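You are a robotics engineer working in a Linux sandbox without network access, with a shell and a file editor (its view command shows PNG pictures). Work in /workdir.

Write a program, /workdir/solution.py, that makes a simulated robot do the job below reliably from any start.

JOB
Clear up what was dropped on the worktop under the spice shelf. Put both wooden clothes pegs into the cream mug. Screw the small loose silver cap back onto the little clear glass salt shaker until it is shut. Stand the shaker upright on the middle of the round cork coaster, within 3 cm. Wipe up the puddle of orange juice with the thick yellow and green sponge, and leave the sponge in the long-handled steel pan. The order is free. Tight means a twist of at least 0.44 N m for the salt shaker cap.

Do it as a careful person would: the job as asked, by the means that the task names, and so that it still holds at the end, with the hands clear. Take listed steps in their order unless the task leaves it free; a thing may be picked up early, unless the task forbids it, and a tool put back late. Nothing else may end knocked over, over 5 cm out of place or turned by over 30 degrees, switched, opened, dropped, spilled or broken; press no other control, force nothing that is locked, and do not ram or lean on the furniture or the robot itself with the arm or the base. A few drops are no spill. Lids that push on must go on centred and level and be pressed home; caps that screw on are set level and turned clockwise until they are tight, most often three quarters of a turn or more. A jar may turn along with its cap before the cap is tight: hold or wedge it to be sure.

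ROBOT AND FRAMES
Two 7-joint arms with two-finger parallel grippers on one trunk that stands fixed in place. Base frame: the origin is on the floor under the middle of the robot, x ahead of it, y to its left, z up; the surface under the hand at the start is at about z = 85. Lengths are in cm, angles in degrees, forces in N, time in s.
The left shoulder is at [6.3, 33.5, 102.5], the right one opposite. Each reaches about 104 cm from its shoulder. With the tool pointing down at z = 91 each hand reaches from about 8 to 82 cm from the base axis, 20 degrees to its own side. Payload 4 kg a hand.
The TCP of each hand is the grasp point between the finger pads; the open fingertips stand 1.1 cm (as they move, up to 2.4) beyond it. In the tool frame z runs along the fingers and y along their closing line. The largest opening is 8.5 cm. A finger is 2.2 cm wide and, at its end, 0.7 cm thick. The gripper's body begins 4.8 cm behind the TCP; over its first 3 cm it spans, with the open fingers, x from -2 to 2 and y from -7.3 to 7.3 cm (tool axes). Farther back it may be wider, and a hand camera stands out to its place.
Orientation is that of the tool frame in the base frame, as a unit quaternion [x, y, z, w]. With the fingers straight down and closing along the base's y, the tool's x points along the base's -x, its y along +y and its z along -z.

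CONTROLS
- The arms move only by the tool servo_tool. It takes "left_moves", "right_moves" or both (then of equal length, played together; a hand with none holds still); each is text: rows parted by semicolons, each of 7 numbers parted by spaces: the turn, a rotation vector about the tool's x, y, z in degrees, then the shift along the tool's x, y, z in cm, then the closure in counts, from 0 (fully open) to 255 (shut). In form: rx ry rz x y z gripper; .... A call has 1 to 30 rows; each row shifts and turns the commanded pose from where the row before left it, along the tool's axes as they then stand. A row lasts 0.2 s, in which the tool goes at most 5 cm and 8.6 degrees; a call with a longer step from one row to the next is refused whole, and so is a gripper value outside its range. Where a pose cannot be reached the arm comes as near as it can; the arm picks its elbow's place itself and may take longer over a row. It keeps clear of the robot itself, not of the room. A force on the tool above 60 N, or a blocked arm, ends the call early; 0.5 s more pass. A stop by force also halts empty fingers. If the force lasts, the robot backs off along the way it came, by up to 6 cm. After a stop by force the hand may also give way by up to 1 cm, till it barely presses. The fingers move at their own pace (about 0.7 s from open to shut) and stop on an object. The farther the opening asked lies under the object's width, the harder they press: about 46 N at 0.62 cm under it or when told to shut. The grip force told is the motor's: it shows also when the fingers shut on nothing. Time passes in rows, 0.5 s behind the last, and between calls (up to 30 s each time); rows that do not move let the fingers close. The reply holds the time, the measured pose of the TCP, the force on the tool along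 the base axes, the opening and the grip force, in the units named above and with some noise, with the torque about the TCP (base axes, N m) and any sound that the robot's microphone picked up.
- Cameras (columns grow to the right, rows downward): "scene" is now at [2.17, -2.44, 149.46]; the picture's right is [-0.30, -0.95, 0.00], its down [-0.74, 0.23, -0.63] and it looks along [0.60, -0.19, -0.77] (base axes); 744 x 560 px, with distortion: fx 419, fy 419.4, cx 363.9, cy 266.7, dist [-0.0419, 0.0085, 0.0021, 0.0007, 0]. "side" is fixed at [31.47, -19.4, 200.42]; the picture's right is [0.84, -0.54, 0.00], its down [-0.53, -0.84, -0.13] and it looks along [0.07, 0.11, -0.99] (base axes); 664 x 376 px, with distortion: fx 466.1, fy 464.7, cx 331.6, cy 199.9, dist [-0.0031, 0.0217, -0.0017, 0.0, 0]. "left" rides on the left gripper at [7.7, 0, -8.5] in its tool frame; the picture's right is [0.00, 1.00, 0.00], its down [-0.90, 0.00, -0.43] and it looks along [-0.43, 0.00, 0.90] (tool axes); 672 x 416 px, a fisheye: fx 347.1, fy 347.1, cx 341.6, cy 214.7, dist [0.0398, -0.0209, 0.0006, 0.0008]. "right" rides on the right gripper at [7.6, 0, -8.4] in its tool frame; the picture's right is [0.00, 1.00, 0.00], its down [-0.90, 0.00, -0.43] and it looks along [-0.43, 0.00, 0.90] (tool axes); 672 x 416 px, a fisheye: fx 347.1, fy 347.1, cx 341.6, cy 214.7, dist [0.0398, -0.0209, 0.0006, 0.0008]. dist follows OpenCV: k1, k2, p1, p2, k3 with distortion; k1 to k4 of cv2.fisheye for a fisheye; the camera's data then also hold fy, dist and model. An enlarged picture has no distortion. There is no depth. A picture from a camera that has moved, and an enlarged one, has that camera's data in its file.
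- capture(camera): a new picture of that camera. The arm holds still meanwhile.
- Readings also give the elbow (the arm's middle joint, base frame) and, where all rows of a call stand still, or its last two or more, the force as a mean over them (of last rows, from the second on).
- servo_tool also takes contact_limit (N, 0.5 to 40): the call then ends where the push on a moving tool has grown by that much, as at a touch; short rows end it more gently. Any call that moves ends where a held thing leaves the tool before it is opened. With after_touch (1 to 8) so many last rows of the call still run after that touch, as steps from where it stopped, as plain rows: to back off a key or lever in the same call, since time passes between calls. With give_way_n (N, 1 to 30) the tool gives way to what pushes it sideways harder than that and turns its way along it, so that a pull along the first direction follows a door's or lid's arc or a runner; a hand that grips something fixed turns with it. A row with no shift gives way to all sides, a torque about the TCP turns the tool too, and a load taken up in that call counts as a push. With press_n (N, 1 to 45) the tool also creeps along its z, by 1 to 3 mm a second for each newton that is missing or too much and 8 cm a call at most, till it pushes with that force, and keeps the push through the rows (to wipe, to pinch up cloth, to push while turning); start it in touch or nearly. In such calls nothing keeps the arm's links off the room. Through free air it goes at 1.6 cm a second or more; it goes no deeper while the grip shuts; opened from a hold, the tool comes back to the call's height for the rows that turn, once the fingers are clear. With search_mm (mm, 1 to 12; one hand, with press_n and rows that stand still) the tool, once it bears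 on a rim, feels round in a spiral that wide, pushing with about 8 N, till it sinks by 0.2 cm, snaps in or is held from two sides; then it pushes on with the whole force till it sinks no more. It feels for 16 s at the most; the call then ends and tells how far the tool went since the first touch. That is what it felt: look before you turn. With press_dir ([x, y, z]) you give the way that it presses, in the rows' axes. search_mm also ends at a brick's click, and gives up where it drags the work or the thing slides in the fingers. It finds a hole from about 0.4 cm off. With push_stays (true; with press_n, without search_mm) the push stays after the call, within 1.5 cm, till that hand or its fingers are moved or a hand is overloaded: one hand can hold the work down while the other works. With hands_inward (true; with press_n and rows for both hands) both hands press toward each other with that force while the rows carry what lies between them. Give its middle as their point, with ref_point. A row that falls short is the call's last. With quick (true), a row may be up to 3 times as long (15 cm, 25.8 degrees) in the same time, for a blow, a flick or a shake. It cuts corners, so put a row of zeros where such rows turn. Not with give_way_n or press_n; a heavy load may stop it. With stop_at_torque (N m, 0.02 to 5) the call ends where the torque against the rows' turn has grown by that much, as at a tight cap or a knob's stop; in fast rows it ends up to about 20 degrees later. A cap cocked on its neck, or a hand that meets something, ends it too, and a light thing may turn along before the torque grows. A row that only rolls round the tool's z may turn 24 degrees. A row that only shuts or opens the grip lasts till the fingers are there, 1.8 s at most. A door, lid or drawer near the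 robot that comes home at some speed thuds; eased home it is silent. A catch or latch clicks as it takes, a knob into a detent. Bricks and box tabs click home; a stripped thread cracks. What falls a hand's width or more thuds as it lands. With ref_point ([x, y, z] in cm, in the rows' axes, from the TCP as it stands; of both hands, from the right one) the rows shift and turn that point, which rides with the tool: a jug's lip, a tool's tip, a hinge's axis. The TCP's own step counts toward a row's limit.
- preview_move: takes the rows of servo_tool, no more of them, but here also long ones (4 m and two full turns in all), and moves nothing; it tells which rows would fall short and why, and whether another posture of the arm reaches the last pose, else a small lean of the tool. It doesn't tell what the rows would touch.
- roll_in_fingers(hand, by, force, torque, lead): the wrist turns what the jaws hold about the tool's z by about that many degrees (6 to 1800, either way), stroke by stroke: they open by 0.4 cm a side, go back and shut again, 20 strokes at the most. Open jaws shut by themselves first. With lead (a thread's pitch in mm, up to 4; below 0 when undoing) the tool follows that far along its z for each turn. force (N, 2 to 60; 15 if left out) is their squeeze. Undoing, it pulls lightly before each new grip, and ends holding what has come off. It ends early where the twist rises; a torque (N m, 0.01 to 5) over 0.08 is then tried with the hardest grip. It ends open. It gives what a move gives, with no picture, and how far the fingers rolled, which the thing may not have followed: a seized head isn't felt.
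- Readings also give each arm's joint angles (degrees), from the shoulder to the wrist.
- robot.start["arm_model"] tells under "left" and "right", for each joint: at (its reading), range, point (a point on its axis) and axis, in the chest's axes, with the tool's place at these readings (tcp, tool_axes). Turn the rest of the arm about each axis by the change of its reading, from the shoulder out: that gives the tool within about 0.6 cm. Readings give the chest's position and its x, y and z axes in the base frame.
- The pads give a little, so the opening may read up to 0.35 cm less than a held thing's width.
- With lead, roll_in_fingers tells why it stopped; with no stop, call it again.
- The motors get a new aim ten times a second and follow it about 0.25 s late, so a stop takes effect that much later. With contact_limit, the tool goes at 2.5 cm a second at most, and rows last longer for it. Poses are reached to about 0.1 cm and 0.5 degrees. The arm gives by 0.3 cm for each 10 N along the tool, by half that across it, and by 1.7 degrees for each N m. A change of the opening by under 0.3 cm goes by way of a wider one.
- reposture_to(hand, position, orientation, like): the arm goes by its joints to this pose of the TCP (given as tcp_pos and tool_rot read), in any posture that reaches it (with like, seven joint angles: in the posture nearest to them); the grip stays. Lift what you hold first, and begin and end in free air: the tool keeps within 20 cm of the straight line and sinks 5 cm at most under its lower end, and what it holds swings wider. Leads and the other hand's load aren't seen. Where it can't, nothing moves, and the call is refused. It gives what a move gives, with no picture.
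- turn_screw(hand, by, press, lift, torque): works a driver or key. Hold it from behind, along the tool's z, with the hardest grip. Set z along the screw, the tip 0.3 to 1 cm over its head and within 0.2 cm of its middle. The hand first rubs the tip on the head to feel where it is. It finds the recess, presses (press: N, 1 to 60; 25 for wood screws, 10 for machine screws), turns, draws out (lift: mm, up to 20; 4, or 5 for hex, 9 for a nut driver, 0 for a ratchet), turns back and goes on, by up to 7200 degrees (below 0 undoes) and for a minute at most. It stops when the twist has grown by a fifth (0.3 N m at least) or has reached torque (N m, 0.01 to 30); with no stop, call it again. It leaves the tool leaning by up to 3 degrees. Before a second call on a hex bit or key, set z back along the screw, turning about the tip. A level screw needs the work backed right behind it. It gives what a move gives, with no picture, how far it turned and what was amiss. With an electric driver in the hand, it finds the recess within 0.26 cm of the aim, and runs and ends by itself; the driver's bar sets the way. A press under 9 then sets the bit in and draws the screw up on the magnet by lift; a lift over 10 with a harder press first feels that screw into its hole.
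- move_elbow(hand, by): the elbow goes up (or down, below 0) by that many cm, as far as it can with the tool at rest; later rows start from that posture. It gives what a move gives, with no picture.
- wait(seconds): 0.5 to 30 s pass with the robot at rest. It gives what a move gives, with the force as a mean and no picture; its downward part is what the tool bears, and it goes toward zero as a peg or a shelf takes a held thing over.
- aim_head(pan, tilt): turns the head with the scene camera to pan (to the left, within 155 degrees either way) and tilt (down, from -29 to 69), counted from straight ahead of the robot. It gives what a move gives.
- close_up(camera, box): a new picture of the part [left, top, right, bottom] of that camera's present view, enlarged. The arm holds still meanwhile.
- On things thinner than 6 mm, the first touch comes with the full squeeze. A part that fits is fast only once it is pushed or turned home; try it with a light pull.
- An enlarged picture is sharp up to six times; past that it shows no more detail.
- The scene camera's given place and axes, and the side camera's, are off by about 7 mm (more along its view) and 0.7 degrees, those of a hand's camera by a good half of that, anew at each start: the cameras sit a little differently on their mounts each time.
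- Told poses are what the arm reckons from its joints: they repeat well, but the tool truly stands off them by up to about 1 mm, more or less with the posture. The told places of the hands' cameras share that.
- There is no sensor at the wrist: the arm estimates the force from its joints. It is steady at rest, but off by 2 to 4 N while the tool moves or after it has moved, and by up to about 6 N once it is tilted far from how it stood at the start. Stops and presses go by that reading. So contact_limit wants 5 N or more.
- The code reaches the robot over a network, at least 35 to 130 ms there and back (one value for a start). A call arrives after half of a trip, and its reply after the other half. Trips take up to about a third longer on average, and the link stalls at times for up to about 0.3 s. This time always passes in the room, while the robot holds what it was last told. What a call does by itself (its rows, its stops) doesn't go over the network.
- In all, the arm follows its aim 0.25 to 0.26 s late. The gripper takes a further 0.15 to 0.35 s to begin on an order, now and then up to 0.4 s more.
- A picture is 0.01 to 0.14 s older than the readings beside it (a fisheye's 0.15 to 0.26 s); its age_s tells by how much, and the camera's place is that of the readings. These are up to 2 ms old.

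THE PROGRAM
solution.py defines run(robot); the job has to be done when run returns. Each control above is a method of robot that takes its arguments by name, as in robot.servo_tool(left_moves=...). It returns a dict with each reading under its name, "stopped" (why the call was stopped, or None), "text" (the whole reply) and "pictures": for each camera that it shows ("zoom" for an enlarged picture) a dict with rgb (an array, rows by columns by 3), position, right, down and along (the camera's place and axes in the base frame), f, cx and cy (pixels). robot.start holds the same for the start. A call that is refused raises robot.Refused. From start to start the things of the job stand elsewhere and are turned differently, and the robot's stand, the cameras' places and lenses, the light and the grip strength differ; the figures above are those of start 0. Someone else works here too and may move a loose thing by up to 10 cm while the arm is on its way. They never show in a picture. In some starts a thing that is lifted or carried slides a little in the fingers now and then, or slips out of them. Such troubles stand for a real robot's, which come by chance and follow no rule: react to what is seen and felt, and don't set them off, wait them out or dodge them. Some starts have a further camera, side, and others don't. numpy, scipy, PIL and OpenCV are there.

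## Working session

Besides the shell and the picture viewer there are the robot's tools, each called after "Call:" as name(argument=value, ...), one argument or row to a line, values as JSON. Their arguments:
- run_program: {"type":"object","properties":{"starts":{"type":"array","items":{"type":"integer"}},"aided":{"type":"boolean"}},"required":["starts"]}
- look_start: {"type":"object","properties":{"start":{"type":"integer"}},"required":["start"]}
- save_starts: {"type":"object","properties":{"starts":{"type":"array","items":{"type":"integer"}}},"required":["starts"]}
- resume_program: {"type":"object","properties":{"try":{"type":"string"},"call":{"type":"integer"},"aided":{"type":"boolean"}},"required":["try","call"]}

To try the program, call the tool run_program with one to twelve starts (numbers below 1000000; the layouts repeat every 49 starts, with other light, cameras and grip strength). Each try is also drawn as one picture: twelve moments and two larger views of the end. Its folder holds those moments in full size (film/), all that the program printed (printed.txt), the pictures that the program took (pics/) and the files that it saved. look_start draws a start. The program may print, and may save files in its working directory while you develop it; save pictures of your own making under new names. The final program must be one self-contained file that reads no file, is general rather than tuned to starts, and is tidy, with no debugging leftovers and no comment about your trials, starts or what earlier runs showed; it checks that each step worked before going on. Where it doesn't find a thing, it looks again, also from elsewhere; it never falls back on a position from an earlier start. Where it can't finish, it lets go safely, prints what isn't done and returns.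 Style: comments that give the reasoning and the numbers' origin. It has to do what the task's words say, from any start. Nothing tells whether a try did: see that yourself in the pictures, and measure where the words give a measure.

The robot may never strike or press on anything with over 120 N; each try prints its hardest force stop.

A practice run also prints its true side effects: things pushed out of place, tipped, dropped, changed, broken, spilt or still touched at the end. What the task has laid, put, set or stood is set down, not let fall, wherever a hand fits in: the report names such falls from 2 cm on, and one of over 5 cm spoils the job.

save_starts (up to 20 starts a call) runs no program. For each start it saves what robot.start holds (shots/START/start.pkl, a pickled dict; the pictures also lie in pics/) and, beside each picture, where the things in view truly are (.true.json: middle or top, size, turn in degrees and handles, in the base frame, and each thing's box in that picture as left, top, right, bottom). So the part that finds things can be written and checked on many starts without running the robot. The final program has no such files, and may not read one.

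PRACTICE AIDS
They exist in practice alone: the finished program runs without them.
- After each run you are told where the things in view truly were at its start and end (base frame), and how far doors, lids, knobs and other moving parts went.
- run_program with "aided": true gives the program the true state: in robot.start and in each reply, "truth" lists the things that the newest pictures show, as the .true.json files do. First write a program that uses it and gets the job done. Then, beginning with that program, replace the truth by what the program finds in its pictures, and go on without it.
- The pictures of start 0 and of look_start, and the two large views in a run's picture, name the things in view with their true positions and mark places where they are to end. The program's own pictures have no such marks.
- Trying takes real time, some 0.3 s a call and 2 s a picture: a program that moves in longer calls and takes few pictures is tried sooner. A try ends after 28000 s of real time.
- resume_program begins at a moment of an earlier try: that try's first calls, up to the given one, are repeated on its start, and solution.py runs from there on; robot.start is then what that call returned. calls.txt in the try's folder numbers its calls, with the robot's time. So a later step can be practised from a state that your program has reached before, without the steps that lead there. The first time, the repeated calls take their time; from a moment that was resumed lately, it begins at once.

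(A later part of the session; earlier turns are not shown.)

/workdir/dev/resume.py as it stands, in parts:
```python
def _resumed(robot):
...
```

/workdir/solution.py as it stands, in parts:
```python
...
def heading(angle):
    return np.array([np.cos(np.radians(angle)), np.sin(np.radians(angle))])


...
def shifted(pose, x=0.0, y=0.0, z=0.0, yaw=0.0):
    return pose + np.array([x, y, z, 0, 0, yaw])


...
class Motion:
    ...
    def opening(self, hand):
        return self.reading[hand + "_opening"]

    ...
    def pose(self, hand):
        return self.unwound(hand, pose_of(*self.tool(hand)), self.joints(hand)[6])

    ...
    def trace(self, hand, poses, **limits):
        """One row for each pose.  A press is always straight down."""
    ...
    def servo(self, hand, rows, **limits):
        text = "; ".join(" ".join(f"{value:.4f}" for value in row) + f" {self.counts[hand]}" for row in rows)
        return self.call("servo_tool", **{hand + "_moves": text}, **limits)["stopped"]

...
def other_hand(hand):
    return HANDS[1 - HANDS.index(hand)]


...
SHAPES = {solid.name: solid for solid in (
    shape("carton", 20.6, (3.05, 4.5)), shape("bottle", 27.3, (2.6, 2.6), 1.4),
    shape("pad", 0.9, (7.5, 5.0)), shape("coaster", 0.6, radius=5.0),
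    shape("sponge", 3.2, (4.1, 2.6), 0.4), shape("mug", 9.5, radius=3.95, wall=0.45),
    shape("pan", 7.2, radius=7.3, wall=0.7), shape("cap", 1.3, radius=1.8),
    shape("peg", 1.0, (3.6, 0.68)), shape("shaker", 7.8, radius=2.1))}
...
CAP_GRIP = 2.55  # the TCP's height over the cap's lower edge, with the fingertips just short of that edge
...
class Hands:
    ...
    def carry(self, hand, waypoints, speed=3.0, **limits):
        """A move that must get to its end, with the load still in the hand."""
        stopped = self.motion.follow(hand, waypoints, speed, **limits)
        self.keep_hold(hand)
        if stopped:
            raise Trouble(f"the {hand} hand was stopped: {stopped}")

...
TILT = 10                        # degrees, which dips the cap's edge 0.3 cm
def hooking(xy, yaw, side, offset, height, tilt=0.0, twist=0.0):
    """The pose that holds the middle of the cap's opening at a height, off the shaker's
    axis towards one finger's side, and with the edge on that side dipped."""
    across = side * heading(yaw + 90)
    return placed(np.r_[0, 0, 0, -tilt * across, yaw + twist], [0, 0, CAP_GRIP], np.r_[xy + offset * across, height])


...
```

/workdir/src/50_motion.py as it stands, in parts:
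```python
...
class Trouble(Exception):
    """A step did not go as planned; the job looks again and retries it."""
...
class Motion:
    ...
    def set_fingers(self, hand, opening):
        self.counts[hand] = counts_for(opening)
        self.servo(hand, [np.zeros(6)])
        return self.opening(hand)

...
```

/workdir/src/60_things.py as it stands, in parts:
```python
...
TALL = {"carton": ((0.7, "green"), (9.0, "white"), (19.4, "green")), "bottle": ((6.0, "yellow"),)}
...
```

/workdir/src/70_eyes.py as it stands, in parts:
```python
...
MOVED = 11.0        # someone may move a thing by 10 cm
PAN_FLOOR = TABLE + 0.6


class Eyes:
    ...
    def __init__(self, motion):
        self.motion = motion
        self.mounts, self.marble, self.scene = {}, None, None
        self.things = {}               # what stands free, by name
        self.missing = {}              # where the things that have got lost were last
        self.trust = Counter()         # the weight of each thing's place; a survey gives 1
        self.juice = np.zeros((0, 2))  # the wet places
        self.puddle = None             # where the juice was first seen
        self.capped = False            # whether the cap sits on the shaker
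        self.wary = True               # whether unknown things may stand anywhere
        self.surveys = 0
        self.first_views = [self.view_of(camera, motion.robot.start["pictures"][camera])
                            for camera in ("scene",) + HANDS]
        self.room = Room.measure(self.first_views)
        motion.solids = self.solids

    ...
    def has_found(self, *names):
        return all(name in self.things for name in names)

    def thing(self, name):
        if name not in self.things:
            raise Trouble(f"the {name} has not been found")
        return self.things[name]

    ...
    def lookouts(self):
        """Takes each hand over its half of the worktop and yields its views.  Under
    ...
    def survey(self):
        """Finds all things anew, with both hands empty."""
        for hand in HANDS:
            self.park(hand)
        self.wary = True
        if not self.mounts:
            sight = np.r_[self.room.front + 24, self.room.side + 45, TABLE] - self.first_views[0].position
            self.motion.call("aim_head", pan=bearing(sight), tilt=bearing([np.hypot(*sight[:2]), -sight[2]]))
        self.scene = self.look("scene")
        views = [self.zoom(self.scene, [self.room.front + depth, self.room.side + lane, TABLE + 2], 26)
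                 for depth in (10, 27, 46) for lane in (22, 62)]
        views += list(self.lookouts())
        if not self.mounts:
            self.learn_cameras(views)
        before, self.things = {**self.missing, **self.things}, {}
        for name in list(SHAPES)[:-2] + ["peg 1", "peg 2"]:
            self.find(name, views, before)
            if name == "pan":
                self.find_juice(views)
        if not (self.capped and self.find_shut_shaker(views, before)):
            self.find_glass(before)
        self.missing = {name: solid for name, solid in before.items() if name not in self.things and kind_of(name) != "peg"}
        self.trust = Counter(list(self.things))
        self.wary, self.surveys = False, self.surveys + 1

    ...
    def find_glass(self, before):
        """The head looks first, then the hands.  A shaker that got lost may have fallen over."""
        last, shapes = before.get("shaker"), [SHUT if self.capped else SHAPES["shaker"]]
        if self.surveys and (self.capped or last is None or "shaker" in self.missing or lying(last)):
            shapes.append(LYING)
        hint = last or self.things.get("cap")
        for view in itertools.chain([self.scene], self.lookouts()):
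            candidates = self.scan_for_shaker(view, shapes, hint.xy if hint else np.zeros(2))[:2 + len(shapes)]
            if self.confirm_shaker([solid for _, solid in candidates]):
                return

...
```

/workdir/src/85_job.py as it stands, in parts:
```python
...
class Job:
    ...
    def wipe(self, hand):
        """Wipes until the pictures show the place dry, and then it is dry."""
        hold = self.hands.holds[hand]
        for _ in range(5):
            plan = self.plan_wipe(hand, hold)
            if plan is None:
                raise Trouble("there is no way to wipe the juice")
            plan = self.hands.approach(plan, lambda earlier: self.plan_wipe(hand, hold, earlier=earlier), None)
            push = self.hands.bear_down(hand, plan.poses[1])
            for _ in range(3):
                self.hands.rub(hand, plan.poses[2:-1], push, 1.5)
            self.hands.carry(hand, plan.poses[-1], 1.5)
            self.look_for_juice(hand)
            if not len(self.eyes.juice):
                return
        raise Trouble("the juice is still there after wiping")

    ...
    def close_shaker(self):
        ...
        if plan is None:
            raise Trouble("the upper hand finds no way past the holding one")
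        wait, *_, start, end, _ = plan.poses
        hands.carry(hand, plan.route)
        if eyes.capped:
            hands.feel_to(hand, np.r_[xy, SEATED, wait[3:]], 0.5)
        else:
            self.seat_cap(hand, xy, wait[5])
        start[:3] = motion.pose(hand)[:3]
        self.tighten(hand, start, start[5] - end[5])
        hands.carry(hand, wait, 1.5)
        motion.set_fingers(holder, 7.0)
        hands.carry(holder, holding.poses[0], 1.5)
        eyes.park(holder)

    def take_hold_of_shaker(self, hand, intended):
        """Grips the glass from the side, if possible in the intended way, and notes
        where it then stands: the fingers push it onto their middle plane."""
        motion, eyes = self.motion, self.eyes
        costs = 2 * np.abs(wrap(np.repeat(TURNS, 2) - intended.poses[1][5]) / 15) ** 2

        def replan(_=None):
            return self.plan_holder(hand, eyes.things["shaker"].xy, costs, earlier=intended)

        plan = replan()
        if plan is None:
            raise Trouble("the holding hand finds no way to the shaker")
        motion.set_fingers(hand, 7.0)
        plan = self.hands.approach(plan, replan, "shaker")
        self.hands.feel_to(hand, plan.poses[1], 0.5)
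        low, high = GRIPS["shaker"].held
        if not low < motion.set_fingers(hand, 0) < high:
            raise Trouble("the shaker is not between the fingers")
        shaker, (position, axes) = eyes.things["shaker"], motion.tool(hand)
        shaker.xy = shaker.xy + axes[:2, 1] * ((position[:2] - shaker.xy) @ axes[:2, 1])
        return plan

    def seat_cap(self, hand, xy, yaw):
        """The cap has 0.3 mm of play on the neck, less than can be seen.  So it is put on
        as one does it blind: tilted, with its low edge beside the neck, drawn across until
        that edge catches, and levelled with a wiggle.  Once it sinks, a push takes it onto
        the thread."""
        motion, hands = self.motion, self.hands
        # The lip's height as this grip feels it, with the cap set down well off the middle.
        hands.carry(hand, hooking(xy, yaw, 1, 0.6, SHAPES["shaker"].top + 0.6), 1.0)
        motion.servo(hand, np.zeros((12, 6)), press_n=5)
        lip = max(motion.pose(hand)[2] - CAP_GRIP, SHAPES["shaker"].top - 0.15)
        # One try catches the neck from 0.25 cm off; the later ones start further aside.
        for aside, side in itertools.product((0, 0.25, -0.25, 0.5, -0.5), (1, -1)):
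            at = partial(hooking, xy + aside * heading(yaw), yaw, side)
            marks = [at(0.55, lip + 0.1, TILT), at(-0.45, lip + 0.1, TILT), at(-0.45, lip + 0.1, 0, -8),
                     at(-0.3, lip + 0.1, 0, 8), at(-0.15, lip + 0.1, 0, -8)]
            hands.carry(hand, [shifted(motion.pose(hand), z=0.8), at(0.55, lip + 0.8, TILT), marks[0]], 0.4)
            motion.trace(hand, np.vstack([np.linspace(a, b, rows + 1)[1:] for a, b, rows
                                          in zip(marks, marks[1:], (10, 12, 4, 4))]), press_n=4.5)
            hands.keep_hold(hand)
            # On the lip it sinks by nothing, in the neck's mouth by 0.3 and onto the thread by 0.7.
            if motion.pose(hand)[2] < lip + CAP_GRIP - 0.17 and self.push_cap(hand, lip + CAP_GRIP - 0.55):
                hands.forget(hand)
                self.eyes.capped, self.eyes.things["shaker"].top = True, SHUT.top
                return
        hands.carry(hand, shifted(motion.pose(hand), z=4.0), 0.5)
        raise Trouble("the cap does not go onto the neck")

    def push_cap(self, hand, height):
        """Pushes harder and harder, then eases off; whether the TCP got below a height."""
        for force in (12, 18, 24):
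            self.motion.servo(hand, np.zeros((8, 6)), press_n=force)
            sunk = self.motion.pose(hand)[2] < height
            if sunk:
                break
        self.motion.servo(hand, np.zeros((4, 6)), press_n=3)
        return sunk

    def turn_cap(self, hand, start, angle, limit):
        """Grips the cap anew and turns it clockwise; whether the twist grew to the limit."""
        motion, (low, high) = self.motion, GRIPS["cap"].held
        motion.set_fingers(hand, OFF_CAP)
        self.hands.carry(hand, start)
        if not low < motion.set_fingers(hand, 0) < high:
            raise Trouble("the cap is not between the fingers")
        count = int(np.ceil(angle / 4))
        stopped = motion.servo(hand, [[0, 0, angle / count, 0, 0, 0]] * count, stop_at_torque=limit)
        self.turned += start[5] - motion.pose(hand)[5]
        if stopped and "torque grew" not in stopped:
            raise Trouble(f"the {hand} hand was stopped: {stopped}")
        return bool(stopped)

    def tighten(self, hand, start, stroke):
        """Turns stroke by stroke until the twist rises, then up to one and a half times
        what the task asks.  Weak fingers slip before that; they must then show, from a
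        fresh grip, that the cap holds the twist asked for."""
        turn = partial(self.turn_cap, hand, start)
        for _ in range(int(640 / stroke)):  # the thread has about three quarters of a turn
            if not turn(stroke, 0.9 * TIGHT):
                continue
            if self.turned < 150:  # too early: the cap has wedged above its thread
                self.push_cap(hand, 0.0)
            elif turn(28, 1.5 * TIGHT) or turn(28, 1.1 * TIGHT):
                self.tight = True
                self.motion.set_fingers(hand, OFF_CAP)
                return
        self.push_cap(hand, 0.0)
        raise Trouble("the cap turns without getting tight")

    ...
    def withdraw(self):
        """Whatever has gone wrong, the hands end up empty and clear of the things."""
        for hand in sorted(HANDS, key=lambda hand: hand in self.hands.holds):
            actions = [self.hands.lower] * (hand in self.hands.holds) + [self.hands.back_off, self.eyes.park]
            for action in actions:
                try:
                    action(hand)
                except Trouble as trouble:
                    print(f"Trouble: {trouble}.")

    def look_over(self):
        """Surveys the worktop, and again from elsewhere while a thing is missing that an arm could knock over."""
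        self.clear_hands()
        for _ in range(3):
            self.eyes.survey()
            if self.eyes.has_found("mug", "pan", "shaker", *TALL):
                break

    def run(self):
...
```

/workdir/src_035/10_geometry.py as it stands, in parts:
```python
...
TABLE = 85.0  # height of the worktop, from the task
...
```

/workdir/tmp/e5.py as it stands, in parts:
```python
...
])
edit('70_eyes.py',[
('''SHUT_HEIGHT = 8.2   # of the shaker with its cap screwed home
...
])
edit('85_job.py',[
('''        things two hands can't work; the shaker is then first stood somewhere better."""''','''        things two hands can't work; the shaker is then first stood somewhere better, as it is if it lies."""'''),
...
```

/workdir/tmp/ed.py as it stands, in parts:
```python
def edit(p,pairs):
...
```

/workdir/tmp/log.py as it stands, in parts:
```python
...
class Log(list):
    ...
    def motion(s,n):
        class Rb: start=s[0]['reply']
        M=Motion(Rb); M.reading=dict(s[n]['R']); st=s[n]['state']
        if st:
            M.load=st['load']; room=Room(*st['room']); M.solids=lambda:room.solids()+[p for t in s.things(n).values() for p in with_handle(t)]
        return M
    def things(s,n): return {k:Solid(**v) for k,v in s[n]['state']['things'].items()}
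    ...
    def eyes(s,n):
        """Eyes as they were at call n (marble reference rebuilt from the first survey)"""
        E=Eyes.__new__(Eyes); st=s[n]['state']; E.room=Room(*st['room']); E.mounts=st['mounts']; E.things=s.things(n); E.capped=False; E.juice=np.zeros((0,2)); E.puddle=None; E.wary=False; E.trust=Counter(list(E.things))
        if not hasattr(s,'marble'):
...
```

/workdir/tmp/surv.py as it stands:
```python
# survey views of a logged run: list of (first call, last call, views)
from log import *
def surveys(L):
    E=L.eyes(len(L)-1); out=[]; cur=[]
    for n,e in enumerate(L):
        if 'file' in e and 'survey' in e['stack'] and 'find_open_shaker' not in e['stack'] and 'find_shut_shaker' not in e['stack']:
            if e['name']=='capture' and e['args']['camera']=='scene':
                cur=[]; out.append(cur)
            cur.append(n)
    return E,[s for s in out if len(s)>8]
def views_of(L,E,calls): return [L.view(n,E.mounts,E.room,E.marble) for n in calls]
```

```bash
cd /workdir; cat src/60_things.py
```

```text
# ---------------------------------------------------------------------------
# The things and how they are recognised
#
# Sizes and colours were measured in calibrated pictures of the things.
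# ---------------------------------------------------------------------------

def shape(name, height, half=(0.0, 0.0), radius=0.0, wall=0.0):
    return Solid(name, np.zeros(2), TABLE + height, half, radius, wall=wall, bottom=TABLE)


# In the order in which they are looked for: the plainest first.
SHAPES = {solid.name: solid for solid in (
    shape("carton", 20.6, (3.05, 4.5)), shape("bottle", 27.3, (2.6, 2.6), 1.4),
    shape("pad", 0.9, (7.5, 5.0)), shape("coaster", 0.6, radius=5.0),
    shape("sponge", 3.2, (4.1, 2.6), 0.4), shape("mug", 9.5, radius=3.95, wall=0.45),
    shape("pan", 7.2, radius=7.3, wall=0.7), shape("cap", 1.3, radius=1.8),
    shape("peg", 1.0, (3.6, 0.68)), shape("shaker", 7.8, radius=2.1))}
# Rims: (height over the worktop, radius, width) of the band of edges they show.
RIMS = {"mug": (9.45, 3.7, 0.18), "pan": (7.0, 6.95, 0.15), "cap": (1.3, 1.58, 0.07)}
# Tall things are found by bands of their print, (height, colour), any of which may be hidden.
TALL = {"carton": ((0.7, "green"), (9.0, "white"), (19.4, "green")), "bottle": ((6.0, "yellow"),)}
# Handles: (distance from the axis, height) of two points on their top, and half their width.
HANDLES = {"mug": ((4.7, 7.6), (6.4, 7.4), 0.55), "pan": ((12.0, 8.1), (20.5, 9.3), 1.1)}


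def kind_of(name):
    return name.split()[0]


def with_handle(solid):
    """The solids that make up a thing; a handle points along the thing's yaw."""
    if solid.name not in HANDLES:
        return [solid]
    inner, outer, radius, top = (4.7, 7.0, 0.8, 8.4) if solid.name == "mug" else (8.0, 20.5, 1.4, 9.9)
    return [solid, Solid("handle", solid.xy + heading(solid.yaw) * (inner + outer) / 2, TABLE + top,
                         ((outer - inner) / 2, 0), radius, solid.yaw)]


def colour(kind, tone):
    """How well a tone fits a material, from 0 to 1.  All of the marble's colours,
    from slate to beige, lie on the line red = yellow / 2; wood and metal lie
    on the red side of it, by a tint of 0.09 and 0.05."""
    red, yellow, light = np.moveaxis(tone, -1, 0)
    tint = red - yellow / 2
    if kind in ("sponge", "green"):
        return ramp(red, -0.15, -0.3)
    if kind == "white":
        return ramp(light, 0.2, 0.7) * ramp(red, -0.15, -0.07)
    if kind == "yellow":
        return ramp(yellow, 0.5, 0.8) * ramp(red, 0.3, 0.22) * ramp(red, -0.1, 0.0)
    if kind == "pad":
        return ramp(tint, 0.1, 0.2) * ramp(yellow, 0.35, 0.25)
    if kind == "coaster":
        return ramp(red, 0.14, 0.22) * ramp(red, 0.44, 0.37) * ramp(yellow, 0.1, 0.2)
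    if kind == "juice":
        return ramp(red, 0.3, 0.38) * ramp(yellow, 0.3, 0.4)
    if kind == "peg":
        return ramp(tint, 0.015, 0.085) * ramp(yellow, 0.0, 0.12)
    if kind == "mug":
        return ramp(yellow, 0.0, 0.08) * ramp(red, 0.24, 0.18) * ramp(red, -0.05, 0.02)
    if kind == "mug handle":
        return ramp(light, 0.0, 1.2) * ramp(tint, -0.06, -0.02)
    if kind == "pan handle":
        return ramp(light, -0.1, -0.4) * ramp(tint, 0.02, 0.06)
    return ramp(tint, 0.01, 0.04) * ramp(yellow, 0.09, 0.02)  # bare metal


def outline_score(solid, field, step, yaw, band, from_front=False):
    """How much more of a colour lies within a solid's outline than in a band round
    it.  A tall thing hides what is behind it, so only the band in front counts."""
    points = kernel_points(np.hypot(*solid.half) + solid.radius + band + step, step)
    outside = replace(solid, yaw=yaw).beside(points)
    inside = ramp(outside, step / 2, -step / 2)
    around = (1 - inside) * ramp(outside, band + step / 2, band - step / 2)
    if from_front:
        inside, around = inside * (points[..., 0] < -1), around * (points[..., 0] < -1)
    return average(field, inside) - average(field, around)


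def ring_score(edges, step, radius, width):
    """How well the edges run along a circle: about 0.7 for a true rim.  This is a geometric
    mean over six sectors, so that a line or an arc won't do; three of them may be hidden."""
    points = kernel_points(radius + 2 * width + step, step)
    angle = np.arctan2(points[..., 1], points[..., 0])
    ring = np.exp(-0.5 * ((np.linalg.norm(points, axis=-1) - radius) / max(width, step / 2)) ** 2)
    logs = []
    for sector in range(6):
        arc = ring * (np.floor(3 * angle / np.pi) % 6 == sector)
        kernels = arc * np.cos(2 * angle), arc * np.sin(2 * angle)
        fit = sum(average(edges[..., k], kernel) * np.abs(kernel).sum() for k, kernel in enumerate(kernels))
        logs.append(np.log(np.maximum(fit / arc.sum(), 0) + 0.1))
    seen = np.isfinite(logs).sum(0)
    return np.where(seen >= 3, np.exp(np.nansum(logs, 0) / np.maximum(seen, 1)) - 0.1, np.nan)


def foot_score(mug, view):
    """How well a view shows the near half of the mug's foot, pale above the darker
    worktop, within 1.3 cm of its place: 0.7 or more, against 0.6 for anything else."""
    grid = Grid.around(mug.xy, 6, 0.15)
    light, seen = view.sample(grid.at_height(TABLE + 0.4), view.tone[..., 2])
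    slope = np.dstack(np.gradient(blur(light, 1), grid.step))
    slope /= np.where(seen, np.hypot(np.linalg.norm(slope, axis=-1), 0.5), np.nan)[..., None]
    points = kernel_points(4.3, grid.step)
    radius = np.linalg.norm(points, axis=-1) + 1e-6
    arc = np.exp(-0.5 * ((radius - 3.8) / 0.15) ** 2) * (points @ (view.position[:2] - mug.xy) > 0)
    score = -2 / np.pi * sum(average(slope[..., k], arc * points[..., k] / radius) for k in (0, 1))
    return np.nan_to_num(score)[np.linalg.norm(grid.xy - mug.xy, axis=-1) < 1.3].max()


def disc_mean(field, step, radius):
    return average(field, np.linalg.norm(kernel_points(radius + step, step), axis=-1) <= radius)


def search(name, views, grid, known=(), yaws=None, allowed=True, height=0.0):
    """The best place for a thing among the allowed cells of a grid, as (score, solid).
    Scores run up to about 1, and are -1 where nothing is seen.  Known things are
    no candidates.  The thing may be raised by a height."""
    kind = kind_of(name)
    solid, best = replace(SHAPES[kind], name=name), (-1.0, None)
    taken = np.zeros(grid.xy.shape[:2], bool)
    for other in known:
        taken |= other.beside(grid.xy) < (solid.radius - 0.5 if kind in RIMS else 0.3)
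    if kind in RIMS:
        level, radius, width = RIMS[kind]
        tone = consensus(views, grid, TABLE + level + height)
        score = ring_score(edge_field(views, grid, TABLE + level + height), grid.step, radius, width)
        inside = np.maximum(colour(kind, tone), colour("sponge", tone) * (kind == "pan"))
        score *= 0.6 + 0.8 * np.nan_to_num(disc_mean(inside, grid.step, radius), nan=0.5)
        if kind == "cap":  # it mirrors the ceiling, which makes it brighter than all but the palest veins
            score *= 0.6 + 0.4 * ramp(outline_score(replace(solid, radius=radius), tone[..., 2], grid.step, 0, 0.6), 0, 0.6)
        scores = [(0.0, score * ~taken)]
    elif kind in TALL:
        fields = [colour(band, consensus(views, grid, TABLE + level)) for level, band in TALL[kind]]
        scores = [(0.0, np.nan_to_num([outline_score(solid, field, grid.step, 0, 1.2, True) for field in fields]).mean(0))]
    else:
        field = colour(kind, consensus(views, grid, solid.top - 0.2 + height))
        field[taken] = 0
        if not solid.half[0]:
            yaws = [0]
        scores = ((yaw, outline_score(solid, field, grid.step, yaw, 0.6 if kind == "peg" else 1.2))
                  for yaw in (range(0, 180, 10) if yaws is None else yaws))
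    for yaw, score in scores:
        cell, value = peak(np.where(allowed & np.isfinite(score), score, -1.0))
        if value > best[0]:
            best = value, replace(solid, yaw=float(yaw)).at(grid.place(cell), TABLE + height)
    return best


def search_near(solid, views, reach, known=()):
    """Searches within a reach of where a thing is taken to be: finely and at about
    the same yaw if the reach is short, else coarsely first."""
    size, fine = np.hypot(*solid.half) + solid.radius, reach < 2
    grid = Grid.around(solid.xy, size + reach + 1.3, (0.06 if size < 4 else 0.1) if fine else 0.15)
    allowed = np.linalg.norm(grid.xy - solid.xy, axis=-1) <= reach
    yaws = solid.yaw + np.arange(-12, 13, 2) if fine else None
    score, found = search(solid.name, views, grid, known, yaws, allowed, solid.bottom - TABLE)
    if found and not fine:
        return search_near(found, views, 0.8, known)
    if found and kind_of(found.name) == "peg":
        found.yaw = nose_bearing(found, views)
    return score, found


def nose_bearing(peg, views):
    """A peg's middle line is wood towards its nose, but a dark gap between its tails."""
    ends = peg.xy + np.outer([1, -1], np.linspace(1.8, 3.4, 9))[..., None] * heading(peg.yaw)
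    lead = 0.0
    for view in views:
        tone, seen = view.sample(np.dstack([ends, np.full((2, 9), peg.top)]), view.tone)
        lead += seen.all() * (tone[0, :, 2] - tone[1, :, 2]).mean()
    return peg.yaw if lead >= 0 else wrap(peg.yaw + 180)


def handle_bearing(solid, views):
    """(score, bearing) of the strip that stands out most in the handle's colour."""
    near, far, half = HANDLES[solid.name]
    angles, (reach, height) = np.arange(0, 360, 3), np.linspace(near, far, 8).T
    across = half * np.array([-2.4, -1.7, -0.5, 0, 0.5, 1.7, 2.4])
    points = np.empty((len(angles), len(across), len(reach), 3))
    points[..., :2] = solid.xy + (heading(angles).T[:, None, None] * reach[:, None]
                                  + heading(angles + 90).T[:, None, None] * across[:, None, None])
    points[..., 2] = TABLE + height
    votes = []
    for view in views:
        tone, seen = view.sample(points.reshape(len(angles), -1, 3), view.tone)
        strips = np.where(seen, colour(solid.name + " handle", tone), np.nan).reshape(points.shape[:3]).mean(2)
        votes.append(strips[:, 2:5].mean(1) - np.maximum(strips[:, :2].mean(1), strips[:, 5:].mean(1)))
    score = np.nansum(votes, 0) / np.maximum(np.isfinite(votes).sum(0), 1)
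    return score.max(), float(angles[np.argmax(score)])


def in_sight(view, solid, others):
    """The share of a thing's outline that neither the robot nor other things hide."""
    ring = heading(np.arange(0, 360, 30)).T
    outline = (ring * solid.radius + np.clip(2 * ring, -1, 1) * solid.half) @ [heading(solid.yaw), heading(solid.yaw + 90)]
    level = TABLE + np.mean([band[0] for band in TALL[solid.name]]) if solid.name in TALL else solid.top
    points = np.c_[solid.xy + outline, np.full(len(ring), level)]
    seen = view.sample(points[None])[1][0]
    sight = view.position - points
    rays = points + np.arange(0.5, 40, 1.0)[:, None, None] * sight / np.linalg.norm(sight, axis=1, keepdims=True)
    for other in others:
        seen &= (replace(other, wall=0.0).distance(rays) > 0).all(0)
    return seen.mean()


def wet_cells(views, grid, known):
    """Where juice lies.  Single cells of its colour are grain."""
    wet = colour("juice", consensus(views, grid, TABLE)) > 0.5
    for solid in known:
        wet &= solid.beside(grid.xy) > 0.5
    return ndimage.binary_opening(wet, np.ones((2, 2)))
```

```bash
cd /workdir/tmp; export OMP_NUM_THREADS=1; cat mkstate.py; cat ../build.sh; grep -h "Trouble" ../runs/0[234]*/printed.txt | sed 's/^\[[0-9]*\] //' | sort | uniq -c | sort -rn | head -30; grep -l "not in the" ../runs/0[234]*/printed.txt | xargs grep -H "not in the"
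```

```text
from surv import *
import base64,zlib
# python3 mkstate.py run:call ... -> dev/states.py
out=[]
for a in sys.argv[1:]:
    run,n=a.split(':'); n=int(n); L=Log(run); E=L.eyes(n); st=L[n+1]['state']
    capped='cap' not in st['things'] and not any(h['solid']['name']=='cap' for h in st['holds'].values())
    juice=next(e['state']['juice'] for e in L if e['state'] and e['state']['juice'])
    out.append(dict(key=L[n]['R']['left_joint angles']+L[n]['R']['right_joint angles'],state=st,marble=E.marble.astype(np.float16),capped=capped,tag=a))
open('/workdir/dev/states.py','w').write('\n_STATES = "%s"\n'%base64.b64encode(zlib.compress(pickle.dumps(out))).decode())
#!/bin/sh
cd /workdir && cat src/[0-9]*.py > solution.py
if [ "$1" = dev ]; then cat dev/spy.py >> solution.py; fi
python3 -c "import ast;ast.parse(open('solution.py').read())" && wc solution.py
     14 Trouble: the shaker has not been found.
      8 Trouble: the left hand met something on its way in: stopped in row 4 (left hand): the force on the tool changed by as much as was asked; the commanded pose now lies on the row's line, as far along as the tool got.
      6 Trouble: the peg 1 is not in the right hand.
      5 Trouble: the peg 1 could not be taken where it lay, and has been drawn into the open.
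      5 Trouble: the left hand met something on its way in: stopped in row 3 (left hand): the force on the tool changed by as much as was asked; the commanded pose now lies on the row's line, as far along as the tool got.
      4 Trouble: the peg has not been found.
      4 Trouble: the peg 1 is not in the left hand.
      3 Trouble: the juice has not been found.
      2 Trouble: the peg 2 is not where it was.
      2 Trouble: the peg 2 is not in the right hand.
      2 Trouble: the peg 2 could not be taken where it lay, and has been drawn into the open.
      2 Trouble: the left hand finds no way to the shaker any more.
      2 Trouble: no hand has a way to take the sponge.
      1 Trouble: the shaker is not where it was.
      1 Trouble: the shaker is not in the right hand.
      1 Trouble: the shaker has slid in the left hand, and needs a new grip.
      1 Trouble: the right hand was stopped: the arm fell short.
      1 Trouble: the mug is not where it was.
      1 Trouble: the left hand finds no way to the peg 1 any more.
      1 Trouble: the hands find no way to the shaker.
      1 Trouble: the coaster is not where it was.
      1 Trouble: the coaster has been moved, and a full hand hides too much to follow it.
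      1 Trouble: the cap is not between the fingers.
      1 Trouble: no hand has a way to take the cap.
      1 <run_path>.Trouble: the left hand was stopped: the arm fell short
      1     raise Trouble(f"the {hand} hand was stopped: {stopped}")
../runs/029_start0/printed.txt:[285] Trouble: the peg 1 is not in the left hand.
../runs/031_start11/printed.txt:[266] Trouble: the peg 1 is not in the right hand.
../runs/031_start11/printed.txt:[314] Trouble: the peg 1 is not in the right hand.
../runs/031_start11/printed.txt:[491] Trouble: the peg 1 is not in the right hand.
../runs/031_start12/printed.txt:[79] Trouble: the peg 2 is not in the right hand.
../runs/031_start25/printed.txt:[83] Trouble: the peg 2 is not in the right hand.
../runs/031_start9/printed.txt:[51] Trouble: the peg 1 is not in the right hand.
../runs/035_start14/printed.txt:[81] Trouble: the peg 1 is not in the right hand.
../runs/035_start15/printed.txt:[61] Trouble: the peg 1 is not in the left hand.
../runs/035_start19/printed.txt:[54] Trouble: the peg 1 is not in the left hand.
../runs/046_start26/printed.txt:[71] Trouble: the shaker is not in the right hand.
../runs/047_start21/printed.txt:[54] Trouble: the peg 1 is not in the right hand.
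../runs/047_start61/printed.txt:[69] Trouble: the peg 1 is not in the left hand.
```

```bash
cd /workdir/tmp; export OMP_NUM_THREADS=1; python3 mkstate.py 047_start63:196 047_start22:200 2>&1 | tail -1; python3 log.py 047_start22 150 230 | grep -n "seat_cap\|take_hold" | head -8
cat > ../dev/exp_seat.py <<'E'


def _plain_run(robot):
    job = _resumed(robot); M, H = job.motion, job.hands
    hand, = H.holds; holder = other_hand(hand); M.counts[holder] = 255
    xy, yaw = job.eyes.things["shaker"].xy, M.pose(hand)[5]
    def z(tag): print(tag, M.pose(hand).round(2), M.reading[hand + "_contact_force"], M.reading[hand + "_wrist_torque"], M.opening(hand), M.pose(holder)[2].round(2), M.opening(holder))
    def pull():
        h = M.pose(hand)[2]
        s = M.servo(hand, np.zeros((4, 6)), press_n=7, press_dir=[0, 0, -1]); z("  pull %s" % s)
        return M.pose(hand)[2] < h + 0.4
    H.carry(hand, hooking(xy, yaw, 1, 0.6, SHAPES["shaker"].top + 0.6), 1.0)
    M.servo(hand, np.zeros((12, 6)), press_n=5); z("lip")
    lip = max(M.pose(hand)[2] - CAP_GRIP, SHAPES["shaker"].top - 0.15)
    good = 0
    for aside, side in itertools.product((0, -0.25, 0.25, -0.5), (1, -1)):
        at = partial(hooking, xy + aside * heading(yaw), yaw, side)
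        marks = [at(0.55, lip + 0.1, TILT), at(-0.45, lip + 0.1, TILT), at(-0.45, lip + 0.1, 0, 8),
                 at(-0.3, lip + 0.1, 0, -8), at(-0.15, lip + 0.1, 0, 8)]
        H.carry(hand, [shifted(M.pose(hand), z=0.8), at(0.55, lip + 0.8, TILT), marks[0]], 0.4)
        M.trace(hand, np.vstack([np.linspace(a, b, rows + 1)[1:] for a, b, rows in zip(marks, marks[1:], (10, 12, 4, 4))]), press_n=4.5)
        z("try %s %s" % (aside, side))
        for force in (12, 24):
            M.servo(hand, np.zeros((8, 6)), press_n=force); z("  push %d" % force)
        M.servo(hand, np.zeros((4, 6)), press_n=3); z("  ease")
        low = M.pose(hand)[2]
        if not pull():
            M.servo(hand, np.zeros((10, 6)), press_n=12); z("  back")
            M.servo(hand, np.zeros((8, 6)), press_n=24); z("  push")
        M.servo(hand, np.zeros((4, 6)), press_n=8); z("  ease")
        M.servo(hand, [[0, 0, 4, 0, 0, 0]] * 7, press_n=8); z("  turn")
        if pull():
            M.servo(hand, np.zeros((4, 6)), press_n=2); z("  fast")
            break
E
cd ..; ./build.sh dev; cat dev/states.py dev/resume.py dev/exp_seat.py >> solution.py
```

```text
8:157 291s sv set_fingers<take_hold_of_shaker<close_shaker l [ 43.   43.  112.    0.1  -0.2  10.1] o7.04 F[2. 0. 1.]
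11:160 300s capture check<approach<take_hold_of_shaker 182_scene.png
12:161 300s capture check<approach<take_hold_of_shaker 183_left.png
15:164 305s sv trace<feel_to<take_hold_of_shaker l [ 31.5 -28.6  88.6  -0.4 -74.9 -90.1] o7.04 F[ 0.  1. -0.]
16:165 307s sv set_fingers<take_hold_of_shaker<close_shaker l [ 31.5 -28.6  88.6  -0.4 -75.2 -89.9] o3.92 F[ 1.  0. -2.]
18:167 310s sv trace<carry<seat_cap r [ 32.1 -29.6  95.9  -0.1   0.2 -89.8] o3.64 F[0. 0. 2.]
19:168 313s sv seat_cap<close_shaker<_run_code r [ 32.1 -29.6  95.4  -0.1   0.1 -89.8] o3.64 F[ 1. -0.  6.]
20:169 316s sv trace<carry<seat_cap r [ 32.4 -29.5  95.4  -9.8  -0.3 -89.9] o3.64 F[-1. -1.  1.]
  2357  14848 122259 solution.py
```

Call:
resume_program(
  try="047_start63",
  call=196,
  aided=true,
)

```text
start 63: the program ran to its end; ended at 414 s after 34 calls; force stops 0; side effects: salt shaker is still touched; salt shaker cap is still touched; picture: runs/048_start63/film.png
truly, at the start (base frame, cm): clothes peg middle [46.1, -4.2, 85.5], turned -43.0 degrees; mug middle [58.1, 19.4, 89.7], turned -61.0 degrees; clothes peg middle [38.0, -3.8, 85.5], turned -98.0 degrees; salt shaker middle [28.6, -0.5, 88.9], turned -7.0 degrees; coaster top [38.5, -46.6, 85.6], turned 23.0 degrees; sponge middle [31.8, -16.7, 86.6]; milk pan middle [56.6, -29.5, 89.9], turned 96.0 degrees; salt shaker cap middle [34.2, 5.0, 85.7], turned -90.0 degrees; scouring pad middle [32.2, 18.0, 85.5], turned -2.0 degrees; clothes peg leg middle [38.5, -4.6, 85.5], turned to -0.0 degrees (shut 0.0, open 11.0); clothes peg leg middle [47.0, -4.2, 85.5], turned to -0.0 degrees (shut 0.0, open 11.0); coaster middle [38.5, -46.6, 85.3], turned 23.0 degrees; lid middle [72.7, -19.0, 105.1], turned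 -90.0 degrees; spice jar middle [68.7, -21.0, 137.2], turned -90.0 degrees; spice jar middle [69.7, -30.0, 137.2], turned -50.0 degrees; long life milk carton middle [72.7, -19.0, 95.1], turned -90.0 degrees
truly, at the end (base frame, cm): clothes peg middle [58.0, 20.9, 89.1], turned 27.0 degrees; mug middle [58.8, 19.8, 89.7], turned -61.0 degrees; clothes peg middle [59.4, 21.6, 89.1], turned 36.0 degrees; salt shaker middle [28.6, -0.6, 88.9], turned -6.0 degrees; coaster top [38.5, -46.6, 85.6], turned 23.0 degrees; sponge middle [56.8, -37.1, 87.1]; milk pan middle [56.6, -29.5, 89.9], turned 96.0 degrees; salt shaker cap middle [28.6, -0.6, 92.8], turned 36.0 degrees; scouring pad middle [32.2, 18.0, 85.5], turned -2.0 degrees; sink unit cupboard drawer middle [47.4, -24.2, 72.8], slid to 0.0 (shut 0.0, open 47.5); clothes peg leg middle [58.0, 21.6, 89.8], turned to -0.0 degrees (shut 0.0, open 11.0); clothes peg leg middle [59.2, 21.6, 90.0], turned to -0.0 degrees (shut 0.0, open 11.0)
truly, parts that move: clothes peg leg turns from 0 (shut) to 11 (open) degrees: -0 at the start, -0 to -0 on the way, -0 at the end; clothes peg leg turns from 0 (shut) to 11 (open) degrees: -0 at the start, -0 to -0 on the way, -0 at the end; tap spout turns from 0 (shut) to 60 (open) degrees: 0 at the start, 0 to 0 on the way, 0 at the end; tap lever turns from 0 (shut) to 40 (open) degrees: 0 at the start, 0 to 0 on the way, 0 at the end; sink unit cupboard drawer slides from 0 (shut) to 475 (open) mm: 0 at the start, 0 to 0 on the way, 0 at the end; clothes peg leg turns from 0 (shut) to 11 (open) degrees: -0 at the start, -0 to -0 on the way, -0 at the end; clothes peg leg turns from 0 (shut) to 11 (open) degrees: -0 at the start, -0 to -0 on the way, -0 at the end; clothes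 peg leg turns from 0 (shut) to 11 (open) degrees: -0 at the start, -0 to -0 on the way, -0 at the end
2, 22.5] [0.22, -0.66, 0.05] 3.57 88.56 3.85
[12]   ease [ 28.35  -0.67  94.76  -0.05   0.1  233.34] [-1.9, -2.2, 8.4] [0.22, -0.58, 0.03] 3.57 88.57 3.85
[13]   turn [ 28.25  -0.59  94.75  -0.03   0.11 205.29] [-0.7, -2.1, 7.4] [0.3, -0.26, 0.05] 3.57 88.57 3.85
[14]   pull None [ 28.31  -0.77  95.62  -0.06  -0.25 205.07] [0.2, -2.4, -1.9] [0.18, -0.06, -0.12] 3.57 88.58 3.85
[16] try 0 -1 [ 28.63  -0.91  94.74  -0.2    0.15 232.57] [1.5, -1.8, 4.3] [0.24, 0.06, 0.04] 3.57 88.57 3.85
[17]   push 12 [ 28.63  -0.9   94.72  -0.1    0.46 232.72] [1.8, -2.8, 13.4] [0.43, 0.12, 0.03] 3.57 88.57 3.85
[18]   push 24 [ 28.63  -0.85  94.63   0.     0.51 233.08] [1.4, -4.3, 22.8] [0.36, 0.14, 0.1] 3.57 88.56 3.85
[19]   ease [ 28.6   -0.96  94.67  -0.26   0.   233.08] [0.2, -1.1, 2.8] [0.23, -0.03, 0.05] 3.57 88.58 3.85
[20]   pull None [ 28.59  -1.    95.72  -0.1   -0.05 233.23] [-0.3, -2.1, -1.1] [0.21, -0.1, -0.02] 3.57 88.58 3.85
[21]   back [ 28.64  -0.9   94.65  -0.15   0.05 233.08] [0.6, -2.8, 11.3] [0.16, -0.07, 0.07] 3.57 88.57 3.85
[22]   push [ 28.63  -0.85  94.62   0.15   0.46 233.08] [0.8, -4.8, 24.3] [0.33, -0.05, 0.04] 3.57 88.57 3.85
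[23]   ease [ 28.62  -0.9   94.66  -0.2    0.15 233.08] [1.4, -1.8, 6.5] [0.36, 0.02, 0.05] 3.57 88.58 3.85
[24]   turn [ 28.48  -0.89  94.67  -0.1    0.45 205.07] [-2.5, -0.5, 7.8] [0.14, -0.22, 0.04] 3.57 88.57 3.85
[25]   pull None [ 28.6   -0.98  95.92  -0.02   0.11 204.96] [0.3, -0.4, -0.2] [-0.01, -0.08, 0.0] 3.57 88.58 3.85
[27] try -0.25 1 [ 28.66  -0.6   94.32   0.15   0.2  232.46] [2.5, -2.1, 3.2] [0.19, 0.02, -0.18] 3.57 88.56 3.85
[28]   push 12 [ 28.64  -0.58  94.22   0.31   0.15 232.72] [3.5, -3.3, 10.6] [0.18, 0.01, -0.05] 3.57 88.55 3.85
[29]   push 24 [ 28.63  -0.52  93.96   0.46   0.1  232.87] [2.9, -5.8, 25.3] [0.03, -0.01, 0.11] 3.57 88.57 3.85
[30]   ease [ 28.62  -0.56  93.98   0.31   0.15 232.98] [3.0, -1.1, 2.1] [0.2, -0.13, 0.11] 3.57 88.58 3.85
[31]   pull None [ 28.62  -0.62  94.36   0.1    0.05 232.82] [2.4, -0.2, -4.6] [-0.04, -0.09, -0.22] 3.57 88.67 3.85
[32]   ease [ 28.67  -0.56  94.19   0.31   0.15 232.72] [3.9, -1.5, 6.9] [0.02, -0.04, -0.14] 3.57 88.58 3.85
[33]   turn [ 28.66  -0.57  93.97   0.31   0.19 205.41] [4.1, -2.0, 8.7] [-0.05, -0.09, -0.01] 3.57 88.58 3.85
[34]   pull None [ 28.56  -0.7   94.27   0.31   0.19 205.29] [3.4, 0.4, -8.7] [0.05, -0.13, 0.01] 3.57 88.88 3.85
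[35]   fast [ 28.63  -0.59  93.97   0.42   0.21 205.41] [2.6, -2.1, 3.1] [0.13, -0.49, 0.03] 3.57 88.57 3.85
```

```bash
cd /workdir/tmp; export OMP_NUM_THREADS=1; cp -r ../src ../src_047; cat > e50.py <<'E'
from ed import edit
edit('85_job.py',[
('''        start[:3] = motion.pose(hand)[:3]
''','''        start[:2] = motion.pose(hand)[:2]
'''),
('''        that edge catches, and levelled with a wiggle.  Once it sinks, a push takes it onto
        the thread."""''','''        that edge catches, and levelled with a wiggle."""'''),
('''at(-0.45, lip + 0.1, 0, -8),
                     at(-0.3, lip + 0.1, 0, 8), at(-0.15, lip + 0.1, 0, -8)]''','''at(-0.45, lip + 0.1, 0, 8),
                     at(-0.3, lip + 0.1, 0, -8), at(-0.15, lip + 0.1, 0, 8)]'''),
('''            # On the lip it sinks by nothing, in the neck's mouth by 0.3 and onto the thread by 0.7.
            if motion.pose(hand)[2] < lip + CAP_GRIP - 0.17 and self.push_cap(hand, lip + CAP_GRIP - 0.55):
''','''            # On the lip it sinks by nothing, and into the neck's mouth by 0.3.
            if motion.pose(hand)[2] < lip + CAP_GRIP - 0.17 and self.start_thread(hand):
'''),
(('    def push_cap(self','    def turn_cap('),'''    def start_thread(self, hand):
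        """Pushes the cap down and turns it a little; whether it then withstands a light pull.  Its
        height would not tell, for it may have slid in the fingers.  A loose cap comes up by a
        centimetre; a fast one lifts the shaker and the holding hand along with it."""
        def gap():
            return self.motion.pose(hand)[2] - self.motion.pose(other_hand(hand))[2]

        self.push_cap(hand)
        self.motion.servo(hand, [[0, 0, 4, 0, 0, 0]] * 7, press_n=10)
        before = gap()
        self.motion.servo(hand, np.zeros((4, 6)), press_n=7, press_dir=[0, 0, -1])
        if gap() > before + 0.35:
            return False
        self.motion.servo(hand, np.zeros((4, 6)), press_n=3)
        return True

    def push_cap(self, hand):
        """It takes up to 24 N to get the cap from the neck's mouth onto the thread."""
        for force, rows in ((12, 8), (26, 8), (5, 4)):
            self.motion.servo(hand, np.zeros((rows, 6)), press_n=force)

'''),
('''        if not low < motion.set_fingers(hand, 0) < high:
            raise Trouble("the cap is not between the fingers")
''','''        width = motion.set_fingers(hand, 0)
        if 2.7 < width <= low:  # the bare neck is 3.1 wide
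            self.eyes.capped, self.turned = False, 0.0
        if not low < width < high:
            raise Trouble("the cap is not between the fingers")
'''),
('''                self.push_cap(hand, 0.0)
            elif''','''                self.push_cap(hand)
            elif'''),
('''        self.push_cap(hand, 0.0)
        raise''','''        self.push_cap(hand)
        raise'''),
('''        for _ in range(3):
            self.eyes.survey()
            if self.eyes.has_found("mug", "pan", "shaker", *TALL):
                break
''','''        self.eyes.survey()
        while any(0 < self.eyes.misses[name] < MOST_MISSES for name in ("mug", "pan", "shaker", *TALL)):
            self.eyes.survey()
'''),
('''            except Trouble as trouble:
                print(f"Trouble: {trouble}.")
                failures[step] += 1
''','''            except Lost as trouble:
                print(f"Trouble: {trouble}.")
                failures[step] = self.ATTEMPTS
            except Trouble as trouble:
                print(f"Trouble: {trouble}.")
                failures[step] += 1
'''),
])
edit('70_eyes.py',[
('''PAN_FLOOR = TABLE + 0.6

''','''MOST_MISSES = 3     # surveys look from three sets of places; a fourth would see nothing new
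PAN_FLOOR = TABLE + 0.6


class Lost(Trouble):
    """A thing has been looked for from everywhere, in vain."""

'''),
('''        self.trust = Counter()  ''','''        self.misses = Counter()        # how many surveys in a row have not shown a kind of thing
        self.trust = Counter()  '''),
('''            raise Trouble(f"the {name} has not been found")
''','''            raise (Lost if self.misses[name] >= MOST_MISSES else Trouble)(f"the {name} has not been found")
'''),
('''        self.trust = Counter(list(self.things))
''','''        self.misses = Counter({kind: self.misses[kind] + 1 for kind in set(SHAPES) - set(map(kind_of, self.things))})
        self.trust = Counter(list(self.things))
'''),
('''        for view in itertools.chain([self.scene], self.lookouts()):
''','''        for view in itertools.chain([self.scene], self.lookouts() if self.misses["shaker"] < MOST_MISSES else ()):
'''),
])
E
python3 e50.py; cd ..; diff -r src_047 src | head -150
```

```text
diff -r src_047/70_eyes.py src/70_eyes.py
12a13
> MOST_MISSES = 3     # surveys look from three sets of places; a fourth would see nothing new
15a17,20
> class Lost(Trouble):
>     """A thing has been looked for from everywhere, in vain."""
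> 
> 
23a29
>         self.misses = Counter()        # how many surveys in a row have not shown a kind of thing
48c54
<             raise Trouble(f"the {name} has not been found")
---
>             raise (Lost if self.misses[name] >= MOST_MISSES else Trouble)(f"the {name} has not been found")
141a148
>         self.misses = Counter({kind: self.misses[kind] + 1 for kind in set(SHAPES) - set(map(kind_of, self.things))})
239c246
<         for view in itertools.chain([self.scene], self.lookouts()):
---
>         for view in itertools.chain([self.scene], self.lookouts() if self.misses["shaker"] < MOST_MISSES else ()):
diff -r src_047/85_job.py src/85_job.py
230c230
<         start[:3] = motion.pose(hand)[:3]
---
>         start[:2] = motion.pose(hand)[:2]
262,263c262
<         that edge catches, and levelled with a wiggle.  Once it sinks, a push takes it onto
<         the thread."""
---
>         that edge catches, and levelled with a wiggle."""
272,273c271,272
<             marks = [at(0.55, lip + 0.1, TILT), at(-0.45, lip + 0.1, TILT), at(-0.45, lip + 0.1, 0, -8),
<                      at(-0.3, lip + 0.1, 0, 8), at(-0.15, lip + 0.1, 0, -8)]
---
>             marks = [at(0.55, lip + 0.1, TILT), at(-0.45, lip + 0.1, TILT), at(-0.45, lip + 0.1, 0, 8),
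>                      at(-0.3, lip + 0.1, 0, -8), at(-0.15, lip + 0.1, 0, 8)]
278,279c277,278
<             # On the lip it sinks by nothing, in the neck's mouth by 0.3 and onto the thread by 0.7.
<             if motion.pose(hand)[2] < lip + CAP_GRIP - 0.17 and self.push_cap(hand, lip + CAP_GRIP - 0.55):
---
>             # On the lip it sinks by nothing, and into the neck's mouth by 0.3.
>             if motion.pose(hand)[2] < lip + CAP_GRIP - 0.17 and self.start_thread(hand):
286,292c285,297
<     def push_cap(self, hand, height):
<         """Pushes harder and harder, then eases off; whether the TCP got below a height."""
<         for force in (12, 18, 24):
<             self.motion.servo(hand, np.zeros((8, 6)), press_n=force)
<             sunk = self.motion.pose(hand)[2] < height
<             if sunk:
<                 break
---
>     def start_thread(self, hand):
>         """Pushes the cap down and turns it a little; whether it then withstands a light pull.  Its
>         height would not tell, for it may have slid in the fingers.  A loose cap comes up by a
>         centimetre; a fast one lifts the shaker and the holding hand along with it."""
>         def gap():
>             return self.motion.pose(hand)[2] - self.motion.pose(other_hand(hand))[2]
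> 
>         self.push_cap(hand)
>         self.motion.servo(hand, [[0, 0, 4, 0, 0, 0]] * 7, press_n=10)
>         before = gap()
>         self.motion.servo(hand, np.zeros((4, 6)), press_n=7, press_dir=[0, 0, -1])
>         if gap() > before + 0.35:
>             return False
294c299,304
<         return sunk
---
>         return True
> 
>     def push_cap(self, hand):
>         """It takes up to 24 N to get the cap from the neck's mouth onto the thread."""
>         for force, rows in ((12, 8), (26, 8), (5, 4)):
>             self.motion.servo(hand, np.zeros((rows, 6)), press_n=force)
301c311,314
<         if not low < motion.set_fingers(hand, 0) < high:
---
>         width = motion.set_fingers(hand, 0)
>         if 2.7 < width <= low:  # the bare neck is 3.1 wide
>             self.eyes.capped, self.turned = False, 0.0
>         if not low < width < high:
319c332
<                 self.push_cap(hand, 0.0)
---
>                 self.push_cap(hand)
324c337
<         self.push_cap(hand, 0.0)
---
>         self.push_cap(hand)
381c394,395
<         for _ in range(3):
---
>         self.eyes.survey()
>         while any(0 < self.eyes.misses[name] < MOST_MISSES for name in ("mug", "pan", "shaker", *TALL)):
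383,384d396
<             if self.eyes.has_found("mug", "pan", "shaker", *TALL):
<                 break
410a423,425
>             except Lost as trouble:
>                 print(f"Trouble: {trouble}.")
>                 failures[step] = self.ATTEMPTS
```

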